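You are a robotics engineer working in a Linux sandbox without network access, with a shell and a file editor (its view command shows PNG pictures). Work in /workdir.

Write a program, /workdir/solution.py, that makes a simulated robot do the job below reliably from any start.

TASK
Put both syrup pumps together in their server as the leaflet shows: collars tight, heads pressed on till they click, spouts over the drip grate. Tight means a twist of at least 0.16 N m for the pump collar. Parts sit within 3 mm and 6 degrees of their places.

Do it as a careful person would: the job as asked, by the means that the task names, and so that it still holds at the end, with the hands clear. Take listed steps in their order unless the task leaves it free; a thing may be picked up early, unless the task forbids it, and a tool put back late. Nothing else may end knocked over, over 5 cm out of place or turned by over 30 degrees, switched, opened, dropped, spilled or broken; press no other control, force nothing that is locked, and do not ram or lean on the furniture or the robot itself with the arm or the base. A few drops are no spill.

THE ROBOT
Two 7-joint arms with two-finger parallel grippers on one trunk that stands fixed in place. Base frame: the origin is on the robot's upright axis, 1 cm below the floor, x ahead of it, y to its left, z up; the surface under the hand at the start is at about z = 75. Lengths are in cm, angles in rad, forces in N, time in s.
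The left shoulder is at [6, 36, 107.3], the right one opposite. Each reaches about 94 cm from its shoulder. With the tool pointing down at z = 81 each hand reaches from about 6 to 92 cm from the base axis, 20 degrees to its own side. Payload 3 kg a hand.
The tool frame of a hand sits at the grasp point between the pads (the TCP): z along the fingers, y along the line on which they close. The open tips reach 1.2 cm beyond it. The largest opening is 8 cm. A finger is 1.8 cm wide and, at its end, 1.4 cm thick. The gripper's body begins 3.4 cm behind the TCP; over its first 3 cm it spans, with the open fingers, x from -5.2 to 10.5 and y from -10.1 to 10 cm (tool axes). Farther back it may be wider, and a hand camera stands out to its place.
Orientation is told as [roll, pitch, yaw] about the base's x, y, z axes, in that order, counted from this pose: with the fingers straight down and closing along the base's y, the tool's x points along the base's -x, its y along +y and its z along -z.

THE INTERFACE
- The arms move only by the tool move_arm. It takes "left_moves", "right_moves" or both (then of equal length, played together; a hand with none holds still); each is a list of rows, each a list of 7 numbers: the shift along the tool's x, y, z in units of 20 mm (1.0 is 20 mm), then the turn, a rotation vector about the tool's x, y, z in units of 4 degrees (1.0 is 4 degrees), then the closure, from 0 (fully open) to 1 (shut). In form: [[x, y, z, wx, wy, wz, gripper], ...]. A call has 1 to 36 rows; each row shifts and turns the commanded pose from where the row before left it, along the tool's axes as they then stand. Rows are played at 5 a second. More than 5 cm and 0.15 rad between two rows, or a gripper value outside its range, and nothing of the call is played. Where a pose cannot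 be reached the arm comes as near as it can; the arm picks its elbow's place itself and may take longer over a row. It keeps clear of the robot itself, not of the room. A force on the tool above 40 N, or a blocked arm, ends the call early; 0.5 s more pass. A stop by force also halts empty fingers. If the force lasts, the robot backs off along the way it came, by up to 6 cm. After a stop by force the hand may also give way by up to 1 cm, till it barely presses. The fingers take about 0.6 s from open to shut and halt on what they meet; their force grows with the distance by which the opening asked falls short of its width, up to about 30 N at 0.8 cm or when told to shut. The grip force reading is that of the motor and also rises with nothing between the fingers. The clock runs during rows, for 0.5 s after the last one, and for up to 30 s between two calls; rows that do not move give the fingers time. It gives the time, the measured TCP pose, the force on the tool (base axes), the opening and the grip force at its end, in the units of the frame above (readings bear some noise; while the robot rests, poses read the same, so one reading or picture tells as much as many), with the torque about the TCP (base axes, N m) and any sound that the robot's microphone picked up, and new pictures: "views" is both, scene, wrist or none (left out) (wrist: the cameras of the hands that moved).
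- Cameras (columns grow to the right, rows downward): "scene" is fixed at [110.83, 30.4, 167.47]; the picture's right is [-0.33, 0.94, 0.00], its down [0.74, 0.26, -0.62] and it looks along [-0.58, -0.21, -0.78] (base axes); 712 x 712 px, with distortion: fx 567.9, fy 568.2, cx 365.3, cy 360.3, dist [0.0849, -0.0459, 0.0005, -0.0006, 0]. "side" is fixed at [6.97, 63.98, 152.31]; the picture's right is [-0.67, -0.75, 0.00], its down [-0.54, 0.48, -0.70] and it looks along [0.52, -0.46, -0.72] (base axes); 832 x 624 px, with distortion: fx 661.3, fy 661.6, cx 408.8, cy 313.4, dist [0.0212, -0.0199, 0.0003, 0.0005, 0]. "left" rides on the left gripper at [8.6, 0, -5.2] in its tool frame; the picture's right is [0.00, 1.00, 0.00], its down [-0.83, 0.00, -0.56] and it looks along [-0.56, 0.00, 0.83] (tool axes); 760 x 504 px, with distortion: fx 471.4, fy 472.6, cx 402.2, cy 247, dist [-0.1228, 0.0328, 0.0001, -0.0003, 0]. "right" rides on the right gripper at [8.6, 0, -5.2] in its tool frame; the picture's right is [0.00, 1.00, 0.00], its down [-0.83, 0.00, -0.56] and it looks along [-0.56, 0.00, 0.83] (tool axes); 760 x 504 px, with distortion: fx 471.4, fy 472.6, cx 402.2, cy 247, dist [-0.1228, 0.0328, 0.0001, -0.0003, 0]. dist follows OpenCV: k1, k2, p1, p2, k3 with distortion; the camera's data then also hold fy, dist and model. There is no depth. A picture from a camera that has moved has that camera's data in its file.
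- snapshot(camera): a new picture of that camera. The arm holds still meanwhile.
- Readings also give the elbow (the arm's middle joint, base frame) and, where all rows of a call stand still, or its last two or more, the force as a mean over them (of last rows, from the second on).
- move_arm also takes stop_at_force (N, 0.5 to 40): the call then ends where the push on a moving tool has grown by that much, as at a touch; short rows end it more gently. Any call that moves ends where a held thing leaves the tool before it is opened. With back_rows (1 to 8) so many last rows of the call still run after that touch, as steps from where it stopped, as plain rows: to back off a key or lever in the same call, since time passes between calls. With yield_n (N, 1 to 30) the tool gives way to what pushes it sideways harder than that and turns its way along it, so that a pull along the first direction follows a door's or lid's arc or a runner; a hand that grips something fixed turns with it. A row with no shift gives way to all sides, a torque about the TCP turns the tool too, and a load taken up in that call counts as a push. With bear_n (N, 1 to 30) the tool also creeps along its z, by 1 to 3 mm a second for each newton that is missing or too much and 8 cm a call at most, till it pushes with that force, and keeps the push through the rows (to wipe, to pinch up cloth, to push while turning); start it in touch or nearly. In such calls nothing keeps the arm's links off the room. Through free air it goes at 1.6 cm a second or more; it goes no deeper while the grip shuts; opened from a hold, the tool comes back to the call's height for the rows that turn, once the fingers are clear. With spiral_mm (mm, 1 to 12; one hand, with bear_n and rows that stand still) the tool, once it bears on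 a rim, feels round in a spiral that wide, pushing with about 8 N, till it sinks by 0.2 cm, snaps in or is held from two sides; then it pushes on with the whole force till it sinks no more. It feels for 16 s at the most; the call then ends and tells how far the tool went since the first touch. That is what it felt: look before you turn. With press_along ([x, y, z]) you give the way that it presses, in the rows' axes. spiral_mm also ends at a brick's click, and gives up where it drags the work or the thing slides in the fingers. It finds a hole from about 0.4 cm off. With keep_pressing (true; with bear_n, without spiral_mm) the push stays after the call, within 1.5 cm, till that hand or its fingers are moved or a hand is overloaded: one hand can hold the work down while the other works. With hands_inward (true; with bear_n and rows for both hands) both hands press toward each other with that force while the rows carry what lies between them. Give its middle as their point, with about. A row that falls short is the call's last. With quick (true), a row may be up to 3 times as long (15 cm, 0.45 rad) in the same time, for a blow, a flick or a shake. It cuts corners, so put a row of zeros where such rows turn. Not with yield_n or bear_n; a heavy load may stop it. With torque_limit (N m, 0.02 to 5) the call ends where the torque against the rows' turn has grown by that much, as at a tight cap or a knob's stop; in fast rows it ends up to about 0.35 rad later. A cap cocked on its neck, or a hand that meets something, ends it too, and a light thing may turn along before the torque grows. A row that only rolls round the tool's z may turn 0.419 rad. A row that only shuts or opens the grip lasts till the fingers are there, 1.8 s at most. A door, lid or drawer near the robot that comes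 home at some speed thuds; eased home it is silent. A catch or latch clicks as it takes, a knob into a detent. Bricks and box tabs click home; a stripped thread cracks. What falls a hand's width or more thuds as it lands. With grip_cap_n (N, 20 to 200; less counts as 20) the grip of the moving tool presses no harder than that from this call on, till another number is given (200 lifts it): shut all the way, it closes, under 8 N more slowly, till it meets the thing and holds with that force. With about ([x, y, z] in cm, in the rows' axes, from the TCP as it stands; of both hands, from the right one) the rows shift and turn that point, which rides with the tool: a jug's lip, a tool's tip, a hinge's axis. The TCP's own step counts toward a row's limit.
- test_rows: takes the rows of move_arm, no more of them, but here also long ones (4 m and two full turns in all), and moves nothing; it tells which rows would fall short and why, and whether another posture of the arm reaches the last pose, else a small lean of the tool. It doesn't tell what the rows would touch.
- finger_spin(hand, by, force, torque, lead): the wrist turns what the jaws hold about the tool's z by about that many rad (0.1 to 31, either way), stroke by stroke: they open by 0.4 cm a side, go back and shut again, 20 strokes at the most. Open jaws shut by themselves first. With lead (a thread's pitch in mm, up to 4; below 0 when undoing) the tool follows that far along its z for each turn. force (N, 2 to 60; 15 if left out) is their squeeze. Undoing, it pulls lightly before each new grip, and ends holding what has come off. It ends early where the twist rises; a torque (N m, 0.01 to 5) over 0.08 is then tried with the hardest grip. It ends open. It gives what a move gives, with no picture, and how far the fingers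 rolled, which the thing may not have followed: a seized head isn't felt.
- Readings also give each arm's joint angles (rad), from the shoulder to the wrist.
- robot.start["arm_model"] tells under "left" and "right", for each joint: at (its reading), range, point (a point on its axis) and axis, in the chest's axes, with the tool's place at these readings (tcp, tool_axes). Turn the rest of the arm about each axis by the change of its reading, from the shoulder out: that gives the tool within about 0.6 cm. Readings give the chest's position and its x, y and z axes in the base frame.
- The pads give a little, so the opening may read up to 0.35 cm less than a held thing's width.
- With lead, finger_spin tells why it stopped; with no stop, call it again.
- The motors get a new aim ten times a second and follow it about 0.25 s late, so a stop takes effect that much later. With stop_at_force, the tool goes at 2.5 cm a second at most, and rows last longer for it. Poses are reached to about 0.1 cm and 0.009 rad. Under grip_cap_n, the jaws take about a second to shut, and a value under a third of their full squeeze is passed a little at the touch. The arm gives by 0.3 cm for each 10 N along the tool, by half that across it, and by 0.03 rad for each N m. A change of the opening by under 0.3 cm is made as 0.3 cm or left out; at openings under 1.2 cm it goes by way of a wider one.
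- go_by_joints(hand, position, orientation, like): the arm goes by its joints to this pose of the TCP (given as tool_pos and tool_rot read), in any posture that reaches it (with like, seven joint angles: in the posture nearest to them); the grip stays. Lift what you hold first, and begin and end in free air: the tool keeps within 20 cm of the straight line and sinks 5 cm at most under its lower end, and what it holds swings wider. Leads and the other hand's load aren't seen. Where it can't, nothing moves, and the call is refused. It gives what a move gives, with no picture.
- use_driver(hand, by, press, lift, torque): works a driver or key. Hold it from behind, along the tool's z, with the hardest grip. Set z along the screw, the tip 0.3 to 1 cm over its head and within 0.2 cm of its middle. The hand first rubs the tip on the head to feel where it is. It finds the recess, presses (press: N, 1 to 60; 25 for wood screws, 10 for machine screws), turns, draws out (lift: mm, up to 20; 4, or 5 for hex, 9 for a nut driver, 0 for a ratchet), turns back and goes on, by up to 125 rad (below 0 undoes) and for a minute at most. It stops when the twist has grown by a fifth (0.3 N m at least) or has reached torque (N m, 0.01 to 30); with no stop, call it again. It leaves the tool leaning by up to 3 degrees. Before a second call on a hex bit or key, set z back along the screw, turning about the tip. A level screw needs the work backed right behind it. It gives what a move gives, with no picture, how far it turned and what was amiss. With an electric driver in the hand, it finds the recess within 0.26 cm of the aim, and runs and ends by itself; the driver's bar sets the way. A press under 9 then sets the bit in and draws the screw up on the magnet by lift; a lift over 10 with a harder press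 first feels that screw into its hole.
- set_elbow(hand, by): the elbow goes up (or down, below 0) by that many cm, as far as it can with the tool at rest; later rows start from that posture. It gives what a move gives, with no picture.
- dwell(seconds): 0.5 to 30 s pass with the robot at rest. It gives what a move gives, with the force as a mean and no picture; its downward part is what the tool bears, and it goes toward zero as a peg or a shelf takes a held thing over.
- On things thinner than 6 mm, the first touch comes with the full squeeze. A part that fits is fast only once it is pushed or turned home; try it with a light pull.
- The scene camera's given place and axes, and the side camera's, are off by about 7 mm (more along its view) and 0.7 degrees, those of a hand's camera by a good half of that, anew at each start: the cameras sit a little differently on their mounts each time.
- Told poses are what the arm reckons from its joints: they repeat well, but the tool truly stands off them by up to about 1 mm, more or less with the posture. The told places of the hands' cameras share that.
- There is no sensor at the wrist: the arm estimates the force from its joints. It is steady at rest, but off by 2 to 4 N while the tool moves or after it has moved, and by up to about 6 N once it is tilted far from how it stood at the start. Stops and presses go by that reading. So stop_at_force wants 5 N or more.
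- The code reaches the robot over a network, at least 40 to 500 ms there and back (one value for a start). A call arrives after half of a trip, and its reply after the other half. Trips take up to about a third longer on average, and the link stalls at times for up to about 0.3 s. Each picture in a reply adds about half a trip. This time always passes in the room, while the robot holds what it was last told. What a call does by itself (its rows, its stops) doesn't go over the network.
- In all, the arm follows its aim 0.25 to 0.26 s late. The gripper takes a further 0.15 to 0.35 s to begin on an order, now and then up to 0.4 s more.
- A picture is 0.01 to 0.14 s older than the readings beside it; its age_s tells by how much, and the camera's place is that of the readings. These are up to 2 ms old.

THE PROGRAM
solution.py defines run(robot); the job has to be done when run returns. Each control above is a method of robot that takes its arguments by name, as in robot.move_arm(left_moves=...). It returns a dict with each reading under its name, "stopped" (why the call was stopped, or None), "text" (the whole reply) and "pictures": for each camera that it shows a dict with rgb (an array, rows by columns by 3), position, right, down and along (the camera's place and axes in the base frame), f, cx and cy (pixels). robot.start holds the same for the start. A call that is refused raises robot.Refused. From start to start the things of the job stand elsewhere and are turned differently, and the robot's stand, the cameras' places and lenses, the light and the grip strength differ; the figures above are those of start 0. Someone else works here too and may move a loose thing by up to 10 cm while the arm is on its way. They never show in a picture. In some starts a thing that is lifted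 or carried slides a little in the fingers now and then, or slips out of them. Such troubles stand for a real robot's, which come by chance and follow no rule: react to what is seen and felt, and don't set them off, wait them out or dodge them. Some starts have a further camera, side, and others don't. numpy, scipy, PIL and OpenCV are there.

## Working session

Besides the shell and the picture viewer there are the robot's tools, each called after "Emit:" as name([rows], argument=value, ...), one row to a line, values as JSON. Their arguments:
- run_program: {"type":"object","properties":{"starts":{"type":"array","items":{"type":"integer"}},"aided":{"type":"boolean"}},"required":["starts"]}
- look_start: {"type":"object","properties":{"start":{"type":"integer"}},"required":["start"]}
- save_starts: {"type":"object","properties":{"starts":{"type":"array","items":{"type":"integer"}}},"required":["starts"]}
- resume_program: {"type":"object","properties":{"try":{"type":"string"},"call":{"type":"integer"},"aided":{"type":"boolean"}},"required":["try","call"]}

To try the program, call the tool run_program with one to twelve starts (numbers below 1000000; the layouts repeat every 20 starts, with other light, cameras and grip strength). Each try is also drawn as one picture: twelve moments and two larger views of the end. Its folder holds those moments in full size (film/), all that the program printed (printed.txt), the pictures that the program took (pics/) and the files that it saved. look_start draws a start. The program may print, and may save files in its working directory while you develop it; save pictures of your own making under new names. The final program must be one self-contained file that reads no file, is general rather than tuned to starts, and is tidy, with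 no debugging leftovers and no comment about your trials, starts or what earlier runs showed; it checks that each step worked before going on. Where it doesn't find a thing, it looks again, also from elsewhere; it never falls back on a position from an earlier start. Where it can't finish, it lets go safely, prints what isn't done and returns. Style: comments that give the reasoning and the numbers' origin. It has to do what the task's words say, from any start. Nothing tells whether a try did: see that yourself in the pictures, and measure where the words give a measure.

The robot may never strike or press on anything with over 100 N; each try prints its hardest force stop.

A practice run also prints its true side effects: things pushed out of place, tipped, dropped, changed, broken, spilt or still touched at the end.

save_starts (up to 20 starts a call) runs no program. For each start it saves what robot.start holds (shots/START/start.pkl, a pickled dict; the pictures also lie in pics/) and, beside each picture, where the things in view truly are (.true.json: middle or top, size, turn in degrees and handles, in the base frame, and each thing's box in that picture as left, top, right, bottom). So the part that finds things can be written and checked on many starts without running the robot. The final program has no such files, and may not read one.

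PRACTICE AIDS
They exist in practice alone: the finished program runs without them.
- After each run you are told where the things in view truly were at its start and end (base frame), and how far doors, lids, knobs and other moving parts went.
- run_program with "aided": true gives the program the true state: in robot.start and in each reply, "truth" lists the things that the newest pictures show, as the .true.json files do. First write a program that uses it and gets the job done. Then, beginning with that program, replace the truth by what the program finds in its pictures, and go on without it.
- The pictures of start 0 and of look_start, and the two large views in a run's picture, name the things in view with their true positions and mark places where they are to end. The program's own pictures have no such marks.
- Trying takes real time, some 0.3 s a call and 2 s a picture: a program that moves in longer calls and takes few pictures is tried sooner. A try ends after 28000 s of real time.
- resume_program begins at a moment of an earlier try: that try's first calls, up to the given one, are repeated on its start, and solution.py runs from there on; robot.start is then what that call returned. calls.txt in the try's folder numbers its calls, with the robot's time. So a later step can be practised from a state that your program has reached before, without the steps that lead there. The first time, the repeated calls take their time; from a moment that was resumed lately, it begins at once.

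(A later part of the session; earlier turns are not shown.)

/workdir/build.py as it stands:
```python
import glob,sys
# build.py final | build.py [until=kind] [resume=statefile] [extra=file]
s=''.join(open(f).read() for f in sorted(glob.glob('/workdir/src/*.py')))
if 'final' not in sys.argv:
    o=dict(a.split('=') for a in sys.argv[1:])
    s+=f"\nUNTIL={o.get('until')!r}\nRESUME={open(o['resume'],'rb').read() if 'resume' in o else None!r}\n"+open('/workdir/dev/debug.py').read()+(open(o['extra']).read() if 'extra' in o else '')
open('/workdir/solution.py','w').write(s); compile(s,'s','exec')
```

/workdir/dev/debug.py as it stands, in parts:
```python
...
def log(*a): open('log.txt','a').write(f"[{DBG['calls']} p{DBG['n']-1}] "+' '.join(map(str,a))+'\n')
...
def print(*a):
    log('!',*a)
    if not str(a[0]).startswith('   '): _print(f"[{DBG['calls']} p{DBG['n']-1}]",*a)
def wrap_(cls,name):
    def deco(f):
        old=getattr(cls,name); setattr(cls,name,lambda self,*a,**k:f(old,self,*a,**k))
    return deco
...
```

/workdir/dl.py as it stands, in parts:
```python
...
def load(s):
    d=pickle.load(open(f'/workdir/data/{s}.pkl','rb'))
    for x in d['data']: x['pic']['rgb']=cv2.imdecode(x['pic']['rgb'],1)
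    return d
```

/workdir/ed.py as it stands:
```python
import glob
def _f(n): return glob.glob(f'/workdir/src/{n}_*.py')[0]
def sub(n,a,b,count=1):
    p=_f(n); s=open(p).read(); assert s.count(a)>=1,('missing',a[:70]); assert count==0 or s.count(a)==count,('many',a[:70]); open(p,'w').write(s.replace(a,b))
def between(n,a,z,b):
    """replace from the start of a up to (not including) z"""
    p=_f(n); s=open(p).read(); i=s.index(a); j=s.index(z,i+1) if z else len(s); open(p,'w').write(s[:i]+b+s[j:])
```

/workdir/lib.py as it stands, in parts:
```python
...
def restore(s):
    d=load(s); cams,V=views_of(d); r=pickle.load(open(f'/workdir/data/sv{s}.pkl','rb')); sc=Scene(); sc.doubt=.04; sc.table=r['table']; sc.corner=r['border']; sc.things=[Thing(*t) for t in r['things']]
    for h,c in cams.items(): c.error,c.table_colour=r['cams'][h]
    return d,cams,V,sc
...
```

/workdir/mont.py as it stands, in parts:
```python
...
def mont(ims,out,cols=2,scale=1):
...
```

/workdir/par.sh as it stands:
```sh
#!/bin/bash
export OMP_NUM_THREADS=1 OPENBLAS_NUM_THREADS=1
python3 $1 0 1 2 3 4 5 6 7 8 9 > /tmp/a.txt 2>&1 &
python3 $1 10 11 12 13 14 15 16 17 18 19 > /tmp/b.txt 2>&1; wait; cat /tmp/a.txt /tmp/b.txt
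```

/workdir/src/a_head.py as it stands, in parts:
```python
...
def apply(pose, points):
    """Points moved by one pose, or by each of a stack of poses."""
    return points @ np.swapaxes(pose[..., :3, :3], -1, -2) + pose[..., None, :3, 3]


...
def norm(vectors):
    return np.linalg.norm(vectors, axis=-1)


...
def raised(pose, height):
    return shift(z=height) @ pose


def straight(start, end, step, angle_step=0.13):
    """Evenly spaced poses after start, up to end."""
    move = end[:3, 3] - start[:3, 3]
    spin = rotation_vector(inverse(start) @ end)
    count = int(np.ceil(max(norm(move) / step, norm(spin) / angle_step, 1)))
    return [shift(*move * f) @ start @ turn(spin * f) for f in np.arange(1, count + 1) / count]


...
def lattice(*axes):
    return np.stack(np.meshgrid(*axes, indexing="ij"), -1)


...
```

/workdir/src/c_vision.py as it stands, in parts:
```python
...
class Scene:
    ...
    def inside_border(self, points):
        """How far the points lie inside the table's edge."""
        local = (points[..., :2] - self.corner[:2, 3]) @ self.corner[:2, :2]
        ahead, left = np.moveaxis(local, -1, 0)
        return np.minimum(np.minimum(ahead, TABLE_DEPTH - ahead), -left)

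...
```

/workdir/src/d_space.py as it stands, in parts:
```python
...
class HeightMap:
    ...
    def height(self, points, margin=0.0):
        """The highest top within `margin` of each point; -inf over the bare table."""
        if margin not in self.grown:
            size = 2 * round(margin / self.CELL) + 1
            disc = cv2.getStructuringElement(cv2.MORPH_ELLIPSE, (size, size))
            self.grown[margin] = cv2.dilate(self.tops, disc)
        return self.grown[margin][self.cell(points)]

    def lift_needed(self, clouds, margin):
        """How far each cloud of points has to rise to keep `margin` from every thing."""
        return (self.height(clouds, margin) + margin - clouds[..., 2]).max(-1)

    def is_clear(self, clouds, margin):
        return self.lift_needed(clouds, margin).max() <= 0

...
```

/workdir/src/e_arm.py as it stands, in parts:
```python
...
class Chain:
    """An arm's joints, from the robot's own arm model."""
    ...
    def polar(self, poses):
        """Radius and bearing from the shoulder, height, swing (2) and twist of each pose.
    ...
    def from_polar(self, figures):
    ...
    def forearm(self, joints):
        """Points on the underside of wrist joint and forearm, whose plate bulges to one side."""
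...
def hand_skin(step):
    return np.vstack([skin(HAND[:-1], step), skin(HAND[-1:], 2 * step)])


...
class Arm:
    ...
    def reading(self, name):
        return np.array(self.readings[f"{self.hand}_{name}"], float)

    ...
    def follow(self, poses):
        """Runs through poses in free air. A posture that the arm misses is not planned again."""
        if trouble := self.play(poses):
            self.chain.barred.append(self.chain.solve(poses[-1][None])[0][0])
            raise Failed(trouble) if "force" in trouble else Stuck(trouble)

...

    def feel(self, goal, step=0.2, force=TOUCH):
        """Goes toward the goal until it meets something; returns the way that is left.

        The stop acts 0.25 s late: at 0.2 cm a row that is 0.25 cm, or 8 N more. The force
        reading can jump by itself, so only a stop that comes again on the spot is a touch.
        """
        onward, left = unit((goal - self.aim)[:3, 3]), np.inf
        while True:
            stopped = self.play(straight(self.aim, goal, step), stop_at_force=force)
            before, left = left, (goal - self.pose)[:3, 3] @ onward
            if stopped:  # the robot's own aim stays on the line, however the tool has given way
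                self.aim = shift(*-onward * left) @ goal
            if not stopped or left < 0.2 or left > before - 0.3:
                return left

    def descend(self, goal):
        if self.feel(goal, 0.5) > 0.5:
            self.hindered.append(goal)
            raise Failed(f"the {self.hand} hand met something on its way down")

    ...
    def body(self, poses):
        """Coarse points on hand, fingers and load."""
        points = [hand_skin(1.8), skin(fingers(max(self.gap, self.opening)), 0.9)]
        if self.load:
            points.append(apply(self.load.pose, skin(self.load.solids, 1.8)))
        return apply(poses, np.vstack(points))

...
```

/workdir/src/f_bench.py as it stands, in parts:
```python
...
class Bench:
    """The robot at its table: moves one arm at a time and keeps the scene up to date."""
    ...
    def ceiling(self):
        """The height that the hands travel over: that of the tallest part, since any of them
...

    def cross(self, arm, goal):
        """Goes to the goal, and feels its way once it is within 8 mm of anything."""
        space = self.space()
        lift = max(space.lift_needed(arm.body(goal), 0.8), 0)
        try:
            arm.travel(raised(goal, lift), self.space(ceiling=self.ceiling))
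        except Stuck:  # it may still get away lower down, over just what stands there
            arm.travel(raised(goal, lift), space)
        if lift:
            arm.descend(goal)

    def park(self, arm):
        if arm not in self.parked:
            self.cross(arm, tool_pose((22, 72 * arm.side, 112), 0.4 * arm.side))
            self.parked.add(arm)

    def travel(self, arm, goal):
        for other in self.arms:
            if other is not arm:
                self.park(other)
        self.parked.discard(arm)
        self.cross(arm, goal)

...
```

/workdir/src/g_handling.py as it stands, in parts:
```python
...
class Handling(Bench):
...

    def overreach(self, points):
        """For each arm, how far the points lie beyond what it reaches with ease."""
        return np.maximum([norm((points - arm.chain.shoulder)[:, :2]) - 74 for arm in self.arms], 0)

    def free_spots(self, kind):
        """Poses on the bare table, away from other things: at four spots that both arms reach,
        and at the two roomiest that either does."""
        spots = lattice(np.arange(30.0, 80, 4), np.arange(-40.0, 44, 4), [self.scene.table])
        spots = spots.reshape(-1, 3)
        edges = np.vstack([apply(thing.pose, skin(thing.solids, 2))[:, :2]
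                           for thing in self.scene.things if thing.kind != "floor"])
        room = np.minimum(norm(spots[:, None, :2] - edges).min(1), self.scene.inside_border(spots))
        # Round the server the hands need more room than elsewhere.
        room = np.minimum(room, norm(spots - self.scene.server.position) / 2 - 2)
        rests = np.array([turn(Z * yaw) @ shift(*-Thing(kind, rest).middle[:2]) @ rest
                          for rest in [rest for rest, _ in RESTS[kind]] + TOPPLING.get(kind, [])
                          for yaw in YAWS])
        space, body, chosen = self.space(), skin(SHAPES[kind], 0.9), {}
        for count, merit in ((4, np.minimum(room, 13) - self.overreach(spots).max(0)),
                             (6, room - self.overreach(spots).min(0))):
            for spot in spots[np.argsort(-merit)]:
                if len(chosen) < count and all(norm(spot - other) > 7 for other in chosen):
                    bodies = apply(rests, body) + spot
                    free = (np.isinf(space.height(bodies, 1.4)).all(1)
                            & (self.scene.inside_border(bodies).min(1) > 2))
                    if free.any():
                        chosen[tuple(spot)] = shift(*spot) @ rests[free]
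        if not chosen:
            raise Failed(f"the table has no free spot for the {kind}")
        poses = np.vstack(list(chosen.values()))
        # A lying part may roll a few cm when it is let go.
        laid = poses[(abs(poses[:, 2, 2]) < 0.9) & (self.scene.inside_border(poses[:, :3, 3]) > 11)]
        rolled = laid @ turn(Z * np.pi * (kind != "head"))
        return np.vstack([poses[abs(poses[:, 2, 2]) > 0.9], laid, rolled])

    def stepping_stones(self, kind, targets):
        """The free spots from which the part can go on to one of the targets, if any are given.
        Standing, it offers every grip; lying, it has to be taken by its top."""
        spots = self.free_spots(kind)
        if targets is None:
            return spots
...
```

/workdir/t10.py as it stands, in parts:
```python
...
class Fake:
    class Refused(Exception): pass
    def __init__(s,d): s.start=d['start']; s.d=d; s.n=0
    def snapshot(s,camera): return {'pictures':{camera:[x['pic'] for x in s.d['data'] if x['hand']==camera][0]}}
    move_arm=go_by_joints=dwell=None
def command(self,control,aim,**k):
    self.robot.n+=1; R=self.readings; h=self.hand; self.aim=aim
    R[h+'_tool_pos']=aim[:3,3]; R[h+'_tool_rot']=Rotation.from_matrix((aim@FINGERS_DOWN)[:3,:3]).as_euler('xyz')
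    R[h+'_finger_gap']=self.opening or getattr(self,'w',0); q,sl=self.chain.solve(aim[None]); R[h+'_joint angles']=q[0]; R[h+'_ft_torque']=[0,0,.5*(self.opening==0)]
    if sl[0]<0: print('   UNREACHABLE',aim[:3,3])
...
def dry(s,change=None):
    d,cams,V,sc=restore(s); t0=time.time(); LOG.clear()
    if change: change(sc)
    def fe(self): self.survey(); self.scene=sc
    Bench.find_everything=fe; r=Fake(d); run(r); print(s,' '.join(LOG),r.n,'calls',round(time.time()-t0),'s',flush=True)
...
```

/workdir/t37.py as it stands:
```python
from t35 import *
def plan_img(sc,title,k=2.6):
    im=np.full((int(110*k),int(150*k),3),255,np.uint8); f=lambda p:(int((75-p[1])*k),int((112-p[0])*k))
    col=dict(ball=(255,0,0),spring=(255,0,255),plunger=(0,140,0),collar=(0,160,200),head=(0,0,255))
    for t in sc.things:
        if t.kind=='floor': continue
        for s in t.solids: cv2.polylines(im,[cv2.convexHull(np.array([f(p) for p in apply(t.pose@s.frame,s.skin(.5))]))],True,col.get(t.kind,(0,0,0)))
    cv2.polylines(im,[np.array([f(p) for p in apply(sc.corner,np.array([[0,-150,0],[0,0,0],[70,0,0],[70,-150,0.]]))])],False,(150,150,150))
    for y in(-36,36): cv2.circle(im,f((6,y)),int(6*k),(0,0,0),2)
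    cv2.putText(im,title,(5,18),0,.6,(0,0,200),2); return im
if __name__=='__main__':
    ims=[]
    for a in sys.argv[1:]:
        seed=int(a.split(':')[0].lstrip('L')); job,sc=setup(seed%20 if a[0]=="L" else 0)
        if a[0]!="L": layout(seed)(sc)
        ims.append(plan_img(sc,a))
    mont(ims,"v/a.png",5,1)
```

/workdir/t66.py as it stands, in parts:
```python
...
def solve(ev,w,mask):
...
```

View /workdir/v/a.png

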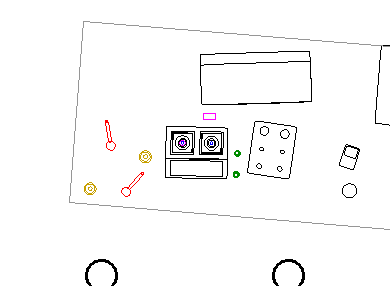

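```bash
cd /workdir; cp -r src src_bak6; cat > e10.py <<'E'
from ed import *
between('f','    def cross(self, arm, goal):','    def park(','''    def overreach(self, points):
        """For each arm, how far the points lie beyond what it reaches with ease."""
        return np.maximum([norm(points[..., :2] - arm.chain.shoulder[:2]) - 74
                           for arm in self.arms], 0)

    def route(self, arm, start, end):
        """Points on a short way over the bare table, away from its edge and from narrow gaps."""
        cells = lattice(np.arange(0.0, 110), np.arange(-85.0, 85))
        heights = (self.space().height(cells, 2.4) - self.scene.table).clip(0)
        # What it costs to pass each square cm, in cm of detour.
        toll = (10 * (heights > 0) + ndimage.uniform_filter(heights, 21) / 2
                + (10 - self.scene.inside_border(cells)).clip(0)
                + self.overreach(cells)[self.arms.index(arm)])
        to_go = np.where(norm(cells - end) < 1, 0, np.inf)
        steps = norm(lattice((-1, 0, 1), (-1, 0, 1)))
        for _ in range(200):
            to_go = np.minimum(to_go, toll + ndimage.grey_erosion(to_go, structure=-steps))
        points = [start]
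        while norm(points[-1] - end) >= 1:
            near = norm(cells - points[-1]) < 1.5
            points.append(cells[near][to_go[near].argmin()])
        return ndimage.uniform_filter1d([start] * 2 + points + [end] * 3, 5, 0, mode="nearest")

    def low_way(self, arm, goal):
        """The poses that carry the held part to the goal so that a slip would do little harm, or
        None. A ball that falls on an edge rolls up to ten times as far as it fell, while one that
        falls on the table stays put. The hand itself keeps over the ceiling."""
        ends = np.array([arm.pose, goal])
        route = self.route(arm, *apply(ends, arm.load.core)[:, 0, :2])
        first, last = arm.chain.polar(ends)
        count = 2 + int(max(len(route) / 1.5, norm((last - first)[3:]) / 0.11))  # about 9 cm/s
        poses = arm.chain.from_polar(np.linspace(first, last, count))
        poses[:, :2, 3] += (ndimage.zoom(route, (count / len(route), 1), order=1, mode="nearest")
                            - apply(poses, arm.load.core)[:, 0, :2])
        # A part may have tilted in the fingers by 0.25 rad.
        space, margin = self.space(ceiling=self.scene.table), 0.8 + round(arm.load.radius / 4, 1)
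        poses[:, 2, 3] += np.maximum(
            space.lift_needed(arm.body(poses), margin),
            self.space(ceiling=self.ceiling).lift_needed(apply(poses, hand_skin(1.8)), 2.0))
        poses[:, 2, 3] = ndimage.grey_closing(ndimage.maximum_filter1d(poses[:, 2, 3], 3), 9)
        joints, slack = arm.chain.solve(poses)
        if (slack.min() > 0.03 and abs(np.diff(joints, axis=0)).max() < 1
                and space.is_clear(arm.chain.forearm(joints), 1.4)):
            return [*poses, goal]
        return None

    def cross(self, arm, goal):
        """Goes to the goal, and feels its way once it is within 8 mm of anything."""
        space = self.space()
        lift = max(space.lift_needed(arm.body(goal), 0.8), 0)
        try:
            if arm.load and not self.doubted and (way := self.low_way(arm, raised(goal, lift))):
                arm.glide(way)
            else:
                arm.travel(raised(goal, lift), self.space(ceiling=self.ceiling))
        except Stuck:  # it may still get away lower down, over just what stands there
            arm.travel(raised(goal, lift), space)
        if lift:
            arm.descend(goal)

''')
between('g','    def overreach(self, points):','    def free_spots','')
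sub('e','''    def feel(self, goal''','''    def glide(self, way):
        """Goes through the poses of a long way. Its elbow drifts on that, and is set right."""
        self.aim = self.pose
        poses = [pose for pair in itertools.pairwise([self.aim, *way])
                 for pose in straight(*pair, 3)]
        for first in range(0, len(poses), 18):
            self.follow(poses[first:first + 18])
            if abs(self.reading("joint angles")[2]) > 0.2:
                self.command(self.robot.set_elbow, self.aim, hand=self.hand, by=10)

    def feel(self, goal''')
E
python3 e10.py; cat >> dev/debug.py <<'E'
@wrap_(Bench,'low_way')
def _(old,self,arm,goal):
    r=old(self,arm,goal); log('way',arm.load.kind,r and (len(r),np.array([(p@arm.load.pose)[2,3]-self.scene.table for p in r[::4]]).round().astype(int).tolist())); return r
@wrap_(Arm,'follow')
def _(old,self,poses):
    q=self.reading('joint angles')[2]; old(self,poses)
    if len(poses)>9 and self.load: log('  q3',q,self.reading('joint angles')[2],(self.pose-poses[-1])[:3,3])
E
sed -i 's/move_arm=go_by_joints=dwell=None/move_arm=go_by_joints=dwell=set_elbow=None/' t10.py
cat > t70.py <<'E'
from t10 import *
import t37
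W=[]; w0=Bench.low_way
def lw(s,a,g):
    t0=time.time(); r=w0(s,a,g); LOG.append(f'{len(r)}' if r else 'NONE')
    if r: W.append((a.load.kind,apply(np.array(r),a.load.core)[:,0]))
    return r
Bench.low_way=lw
for s in map(int,sys.argv[1:]):
    W.clear(); im=t37.plan_img(restore(s)[3],str(s)); dry(s); k=2.6
    col=dict(ball=(255,0,0),spring=(255,0,255),plunger=(0,140,0),collar=(0,160,200),head=(0,0,255))
    for kind,P in W: cv2.polylines(im,[np.array([(int((75-p[1])*k),int((112-p[0])*k)) for p in P])],False,col.get(kind,(120,120,120)),2 if kind=='ball' else 1)
    cv2.imwrite(f'v/w{s}.png',im)
E
time ./par.sh t70.py | grep -v "^Both" | cut -c1-260; python3 -c "
from lib import *
mont([cv2.imread(f'v/w{s}.png') for s in range(20)],'v/a.png',5,1)"
```

```text
0 graR0.2 19 barL0.0 25 barL0.0 44 balR0.0 30 balR0.0 41 sprL0.0 65 sprL0.0 23 pluR0.0 31 pluR0.0 17 colR0.0 21 [l12] colL0.2 39 [l16] heaR0.0 34 heaL0.2 43 350 calls 37 s
1 graL0.2 35 barL0.0 39 barL0.2 29 balL0.0 19 balL0.2 19 sprL0.0 16 sprL0.0 27 pluR0.0 27 pluR0.0 43 colR0.0 25 [l18] colR0.2 21 [r15] heaL0.0 41 heaL0.6 21 340 calls 37 s
grate: the grate was put down to be taken anew
2 graR0.0 47 graR0.2 38 barL0.0 NONE barL0.0 NONE balL0.2 25 balR0.0 20 sprL0.0 16 sprL0.4 28 pluR0.0 16 pluR0.0 17 colL0.0 NONE [l18] colR0.0 16 [r15] heaL0.4 38 heaL0.6 20 364 calls 42 s
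3 graR0.4 36 barL0.0 18 barL0.2 55 balR0.0 41 balR0.2 39 sprR0.0 31 sprR0.0 27 pluR0.0 51 pluL0.0 21 colR0.0 22 [l10] colL0.0 50 [r13] heaR0.0 40 heaR0.2 53 351 calls 36 s
4 graL0.4 16 barL0.0 16 barL0.0 31 balL0.0 62 balL0.0 27 sprL0.0 52 sprL0.6 13 pluL0.0 28 pluR0.0 38 colL0.0 20 [l16] colL0.2 37 [l17] heaL0.2 34 heaL0.2 43 343 calls 36 s
5 graR0.4 67 barL0.0 36 barL0.0 30 balL0.0 20 balL0.0 24 sprR0.0 41 sprR0.2 65 pluR0.2 23 pluR0.2 41 colL0.0 46 [r15] colL0.2 31 [r18] heaR0.0 33 heaL0.2 29 362 calls 36 s
6 pluL0.0 21 graL0.4 13 barL0.0 25 barL0.0 29 balL0.0 46 balR0.2 14 sprR0.0 27 sprL0.0 23 pluL0.0 23 pluL0.2 13 colL0.0 19 [l15] colL0.6 43 [l17] heaL0.2 28 heaR0.2 32 355 calls 44 s
7 graR0.4 15 barL0.0 16 barL0.0 33 balR0.2 57 balR0.2 43 sprL0.0 37 sprR0.4 31 pluR0.0 29 pluL0.2 27 colL0.0 17 [l14] colR0.2 16 [l16] heaR0.0 42 heaR0.2 48 350 calls 37 s
8 graR0.2 13 barL0.0 26 barL0.0 24 balR0.2 50 balR0.0 16 sprR0.0 29 sprR0.0 16 pluL0.0 33 pluR0.0 14 colR0.0 18 [r17] colR0.6 NONE [r15] heaR0.0 19 heaL0.2 34 351 calls 38 s
9 graL0.4 32 barL0.0 46 barL0.0 37 balL0.0 27 balR0.0 35 sprL0.0 43 sprL0.0 15 pluL0.0 40 pluR0.2 13 colL0.0 16 [l16] colL0.0 33 [l16] heaL0.2 29 heaR0.0 38 360 calls 36 s
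10 graR0.2 NONE barL0.0 34 barL0.0 32 barL0.0 21 balL0.0 24 balR0.0 15 sprL0.0 NONE sprR0.2 15 pluR0.0 27 pluL0.0 25 colR0.0 33 [l17] colL0.4 53 [l18] heaR0.0 51 heaL0.4 54 382 calls 79 s
11 graL0.4 17 barL0.0 19 barL0.2 43 balL0.0 51 balL0.2 35 sprL0.0 44 sprL0.6 44 pluL0.0 41 pluL0.2 43 colL0.0 35 [l8] colL0.8 29 [l7] heaL0.2 36 heaL0.4 41 334 calls 33 s
12 graL0.4 14 barL0.0 17 barL0.0 33 balL0.0 57 balL0.0 16 sprL0.0 43 sprR0.0 19 pluR0.0 18 pluR0.0 33 colL0.0 29 [l16] colL0.2 20 [l17] heaR0.0 17 heaL0.2 52 352 calls 36 s
13 graL0.2 15 barL0.0 17 barL0.0 29 balL0.0 28 balL0.4 25 sprL0.0 39 sprL0.0 14 pluL0.0 39 pluR0.0 24 colR0.0 18 [l14] colL0.0 37 [l17] heaL0.6 36 heaL0.8 45 358 calls 37 s
14 graR0.4 13 barL0.0 21 barL0.0 35 balL0.0 38 balR0.0 35 sprR0.0 19 sprL0.0 18 pluR0.0 35 pluR0.0 14 colL0.0 21 [l13] colL0.2 40 [l17] heaR0.0 19 heaL0.2 41 354 calls 37 s
15 barL0.0 25 graR0.2 23 barL0.0 34 barR0.0 21 balR0.4 21 balL0.6 33 sprR0.4 37 pluL0.0 17 sprR0.8 44 pluR0.0 25 pluR0.0 21 colL0.0 22 [l14] colL0.2 41 [l17] heaR0.2 32 heaL0.2 55 392 calls 53 s
16 graR0.2 20 barL0.0 22 barL0.0 19 balL0.0 46 balR0.0 19 sprR0.2 55 sprR0.2 14 pluL0.0 37 pluR0.2 13 colR0.0 16 [r16] colL0.2 39 [l15] heaR0.0 25 heaL0.0 33 352 calls 37 s
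plunger: the plunger was put down to be taken anew
17 graL0.2 17 barL0.0 16 barL0.0 34 balL0.2 35 balR0.6 NONE sprR0.4 27 sprL0.4 29 pluR0.0 28 pluL0.0 19 pluL0.9 26 colR0.0 20 [l15] colR0.0 42 [l15] heaR0.0 47 heaL0.2 47 373 calls 42 s
18 graR0.2 17 barL0.0 27 barL0.0 35 barL0.0 19 balL0.2 31 balR0.0 25 sprL0.0 29 sprL0.0 17 pluR0.0 17 pluR0.0 NONE colR0.0 48 [r14] colR0.0 25 [l16] heaL0.0 19 heaR0.2 20 365 calls 69 s
19 graR0.2 19 barL0.0 22 barL0.0 35 balL0.0 22 balL0.2 17 sprL0.0 24 sprR0.0 17 pluL0.0 24 pluL0.2 26 colL0.0 35 [l17] colL0.2 25 [r18] heaL0.4 42 heaL0.4 27 343 calls 34 s
real	7m45.842s
user	13m51.245s
sys	0m6.142s
```

View /workdir/v/a.png

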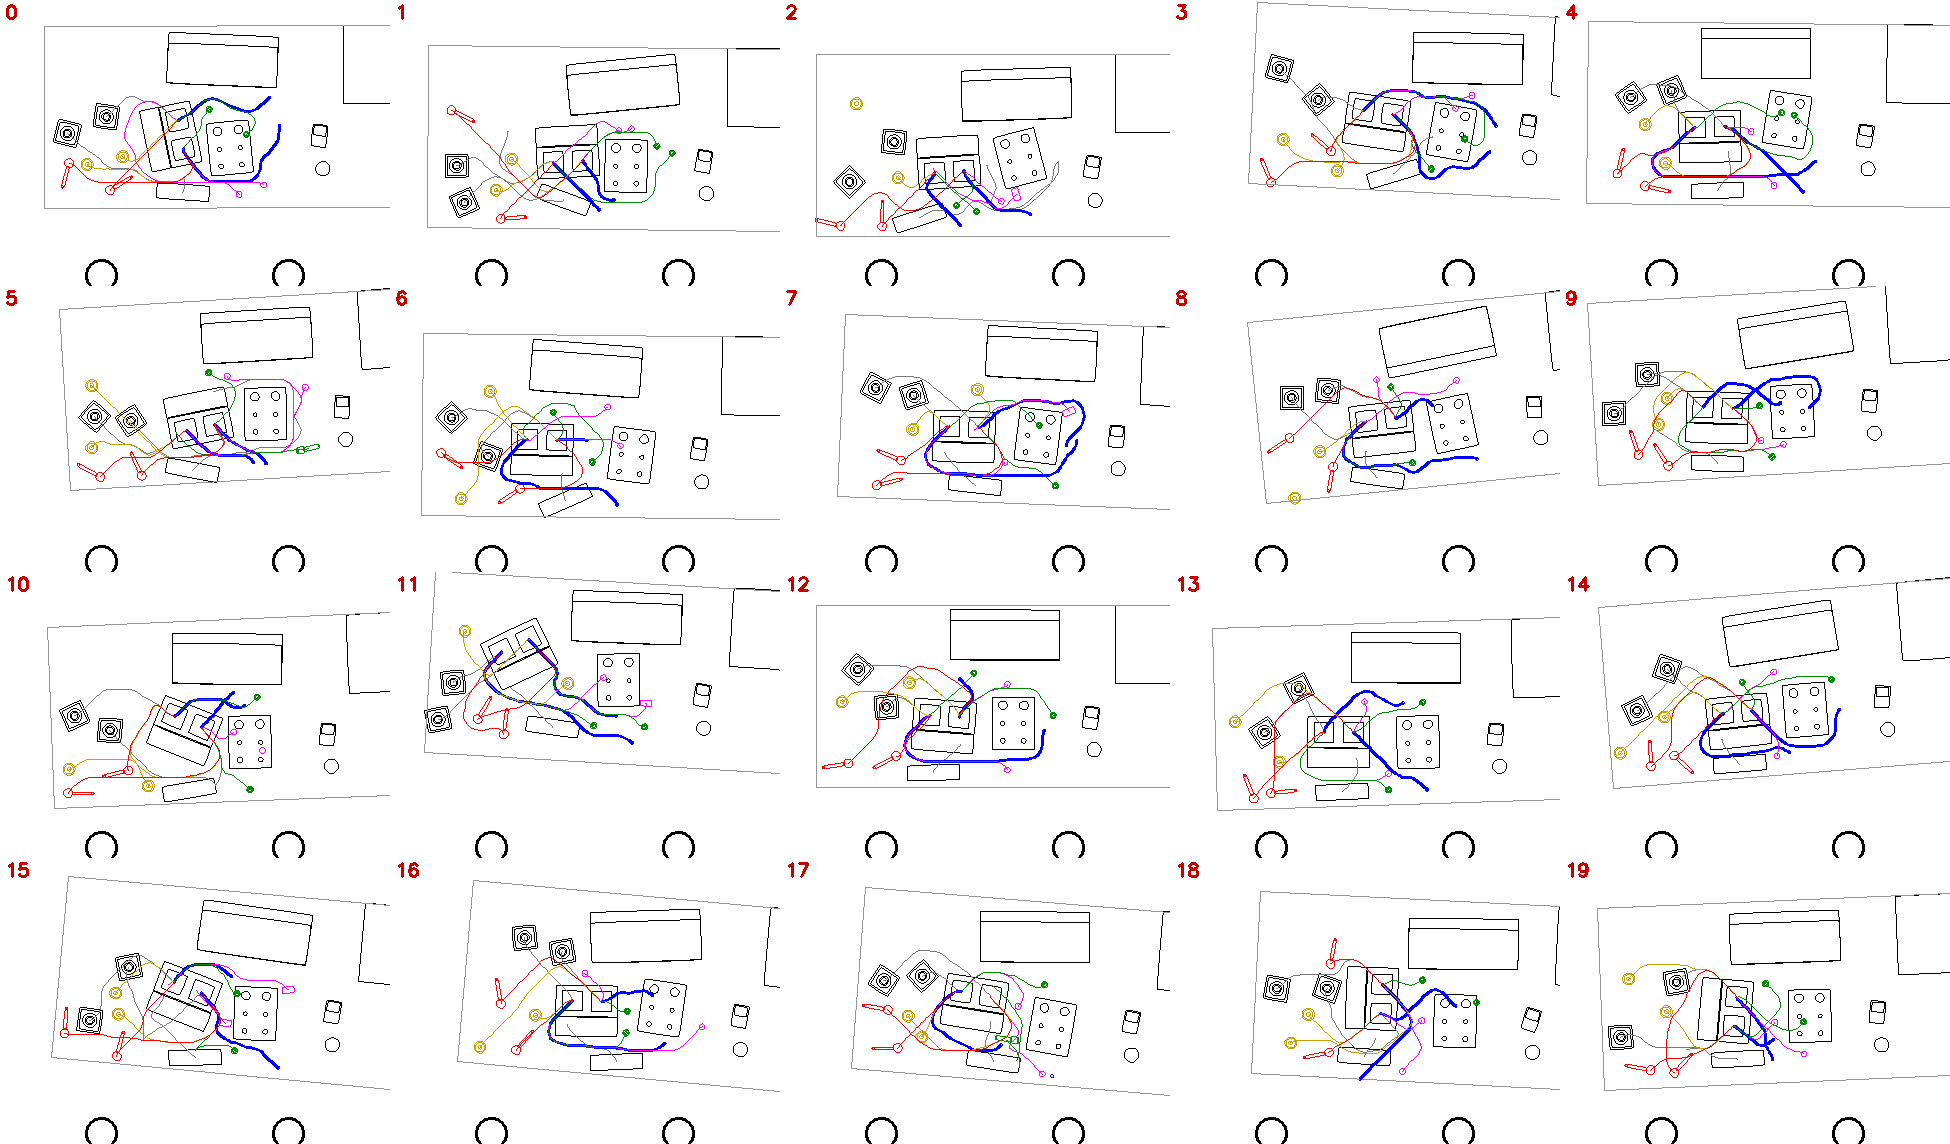

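```bash
cd /workdir; cat > e11.py <<'E'
from ed import *
between('f','        # What it costs to pass','        return ndimage.uniform_filter1d','''        # What each cm of the way costs; in the open it is 1.
        toll = (1 + 10 * (heights > 0) + ndimage.uniform_filter(heights, 21) / 2
                + (13 - self.scene.inside_border(cells)).clip(0)
                + self.overreach(cells)[self.arms.index(arm)])
        to_go = np.where(norm(cells - end) < 1, 0, np.inf)
        for _ in range(200):
            for shape, length in ((cv2.MORPH_CROSS, 1), (cv2.MORPH_RECT, 2 ** 0.5)):
                onward = cv2.erode(to_go, cv2.getStructuringElement(shape, (3, 3)))
                to_go = np.minimum(to_go, onward + length * toll)
        points = [np.rint(start)]
        while norm(points[-1] - end) >= 1:
            steps = norm(cells - points[-1])
            near = (steps > 0) & (steps < 1.5)
            points.append(cells[near][((to_go[near] - to_go[steps == 0]) / steps[near]).argmin()])
''')
E
python3 e11.py; cat > t71.py <<'E'
from t10 import *
w0=Bench.low_way; s0_=Chain.solve; L=[None]
def so(s,p): r=s0_(s,p); L[0]=(p,*r); return r
Chain.solve=so
def lw(s,a,g):
    r=w0(s,a,g)
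    if not r:
        p,q,sl=L[0]; k=sl.argmin(); print(a.load.kind,a.hand,k,len(p),sl[::3],p[k,:3,3],q[k],abs(np.diff(q,axis=0)).max().round(1),s.space(ceiling=s.scene.table).lift_needed(a.chain.forearm(q),1.4).max().round(1))
    return r
Bench.low_way=lw
for s in map(int,sys.argv[1:]):
    if s in(2,8,10,17,18): dry(s)
E
./par.sh t71.py | grep -v "^Both\|calls" | cut -c1-260
```

```text
grate: the grate was put down to be taken anew
barrel left 18 41 [0.52 0.5  0.45 0.31 0.18 0.06 0.01 0.15 0.21 0.29 0.42 0.54 0.65 0.74] [34.18 25.9  90.58] [ 0.34 -0.45  0.    3.03  0.    0.56  1.18] 0.4 -16.5
collar left 28 52 [0.82 0.77 0.7  0.65 0.6  0.54 0.39 0.24 0.11 0.01 0.02 0.08 0.15 0.23 0.37 0.54 0.65 0.71] [34.35 27.37 90.98] [ 0.3  -0.48  0.    3.04  0.    0.58 -0.98] 0.1 -22.6
collar right 12 44 [ 0.66  0.76  0.57  0.31 -1.   -1.   -1.   -1.   -1.   -1.   -1.   -1.   -1.    0.49  0.79] [45.3  25.68 92.81] [0.87 1.19 0.   0.55 0.45 1.8  0.85] 1.1 3.3
ball right 0 50 [-0.    0.08  0.2   0.34  0.5   0.64  0.78  0.94  1.07  1.15  1.14  1.1   1.13  1.04  1.01  1.02  1.01] [ 28.06 -29.73  88.14] [-0.03 -0.39  0.    3.04  0.64  0.94  0.52] 0.1 -17.6
plunger: the plunger was put down to be taken anew
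```

```bash
cd /workdir; cp src_bak6/g_handling.py src/; cat > e12.py <<'E'
from ed import *
between('f','    def overreach(','    def route(','')
between('f','        # What each cm of the way costs','        to_go = np.where','''        # What each cm of the way costs: 1 in the open, from 36 to 74 cm off the shoulder.
        toll = (1 + 10 * (heights > 0) + ndimage.uniform_filter(heights, 21) / 2
                + (13 - self.scene.inside_border(cells)).clip(0)
                + (abs(norm(cells - arm.chain.shoulder[:2]) - 55) - 19).clip(0))
''')
sub('f','slack.min() > 0.03 and','slack.min() > -0.03 and')
E
python3 e12.py; python3 t70.py 17 | cut -c1-250; python3 build.py
```

```text
plunger: the plunger was put down to be taken anew
Both pumps are put together.
17 graL0.2 17 barL0.0 16 barL0.0 39 balL0.2 39 balR0.6 32 sprR0.4 27 sprL0.4 30 pluR0.0 28 pluL0.0 19 pluL0.9 29 colR0.0 24 [l15] colR0.0 45 [l15] heaR0.0 47 heaL0.2 50 374 calls 42 s
```

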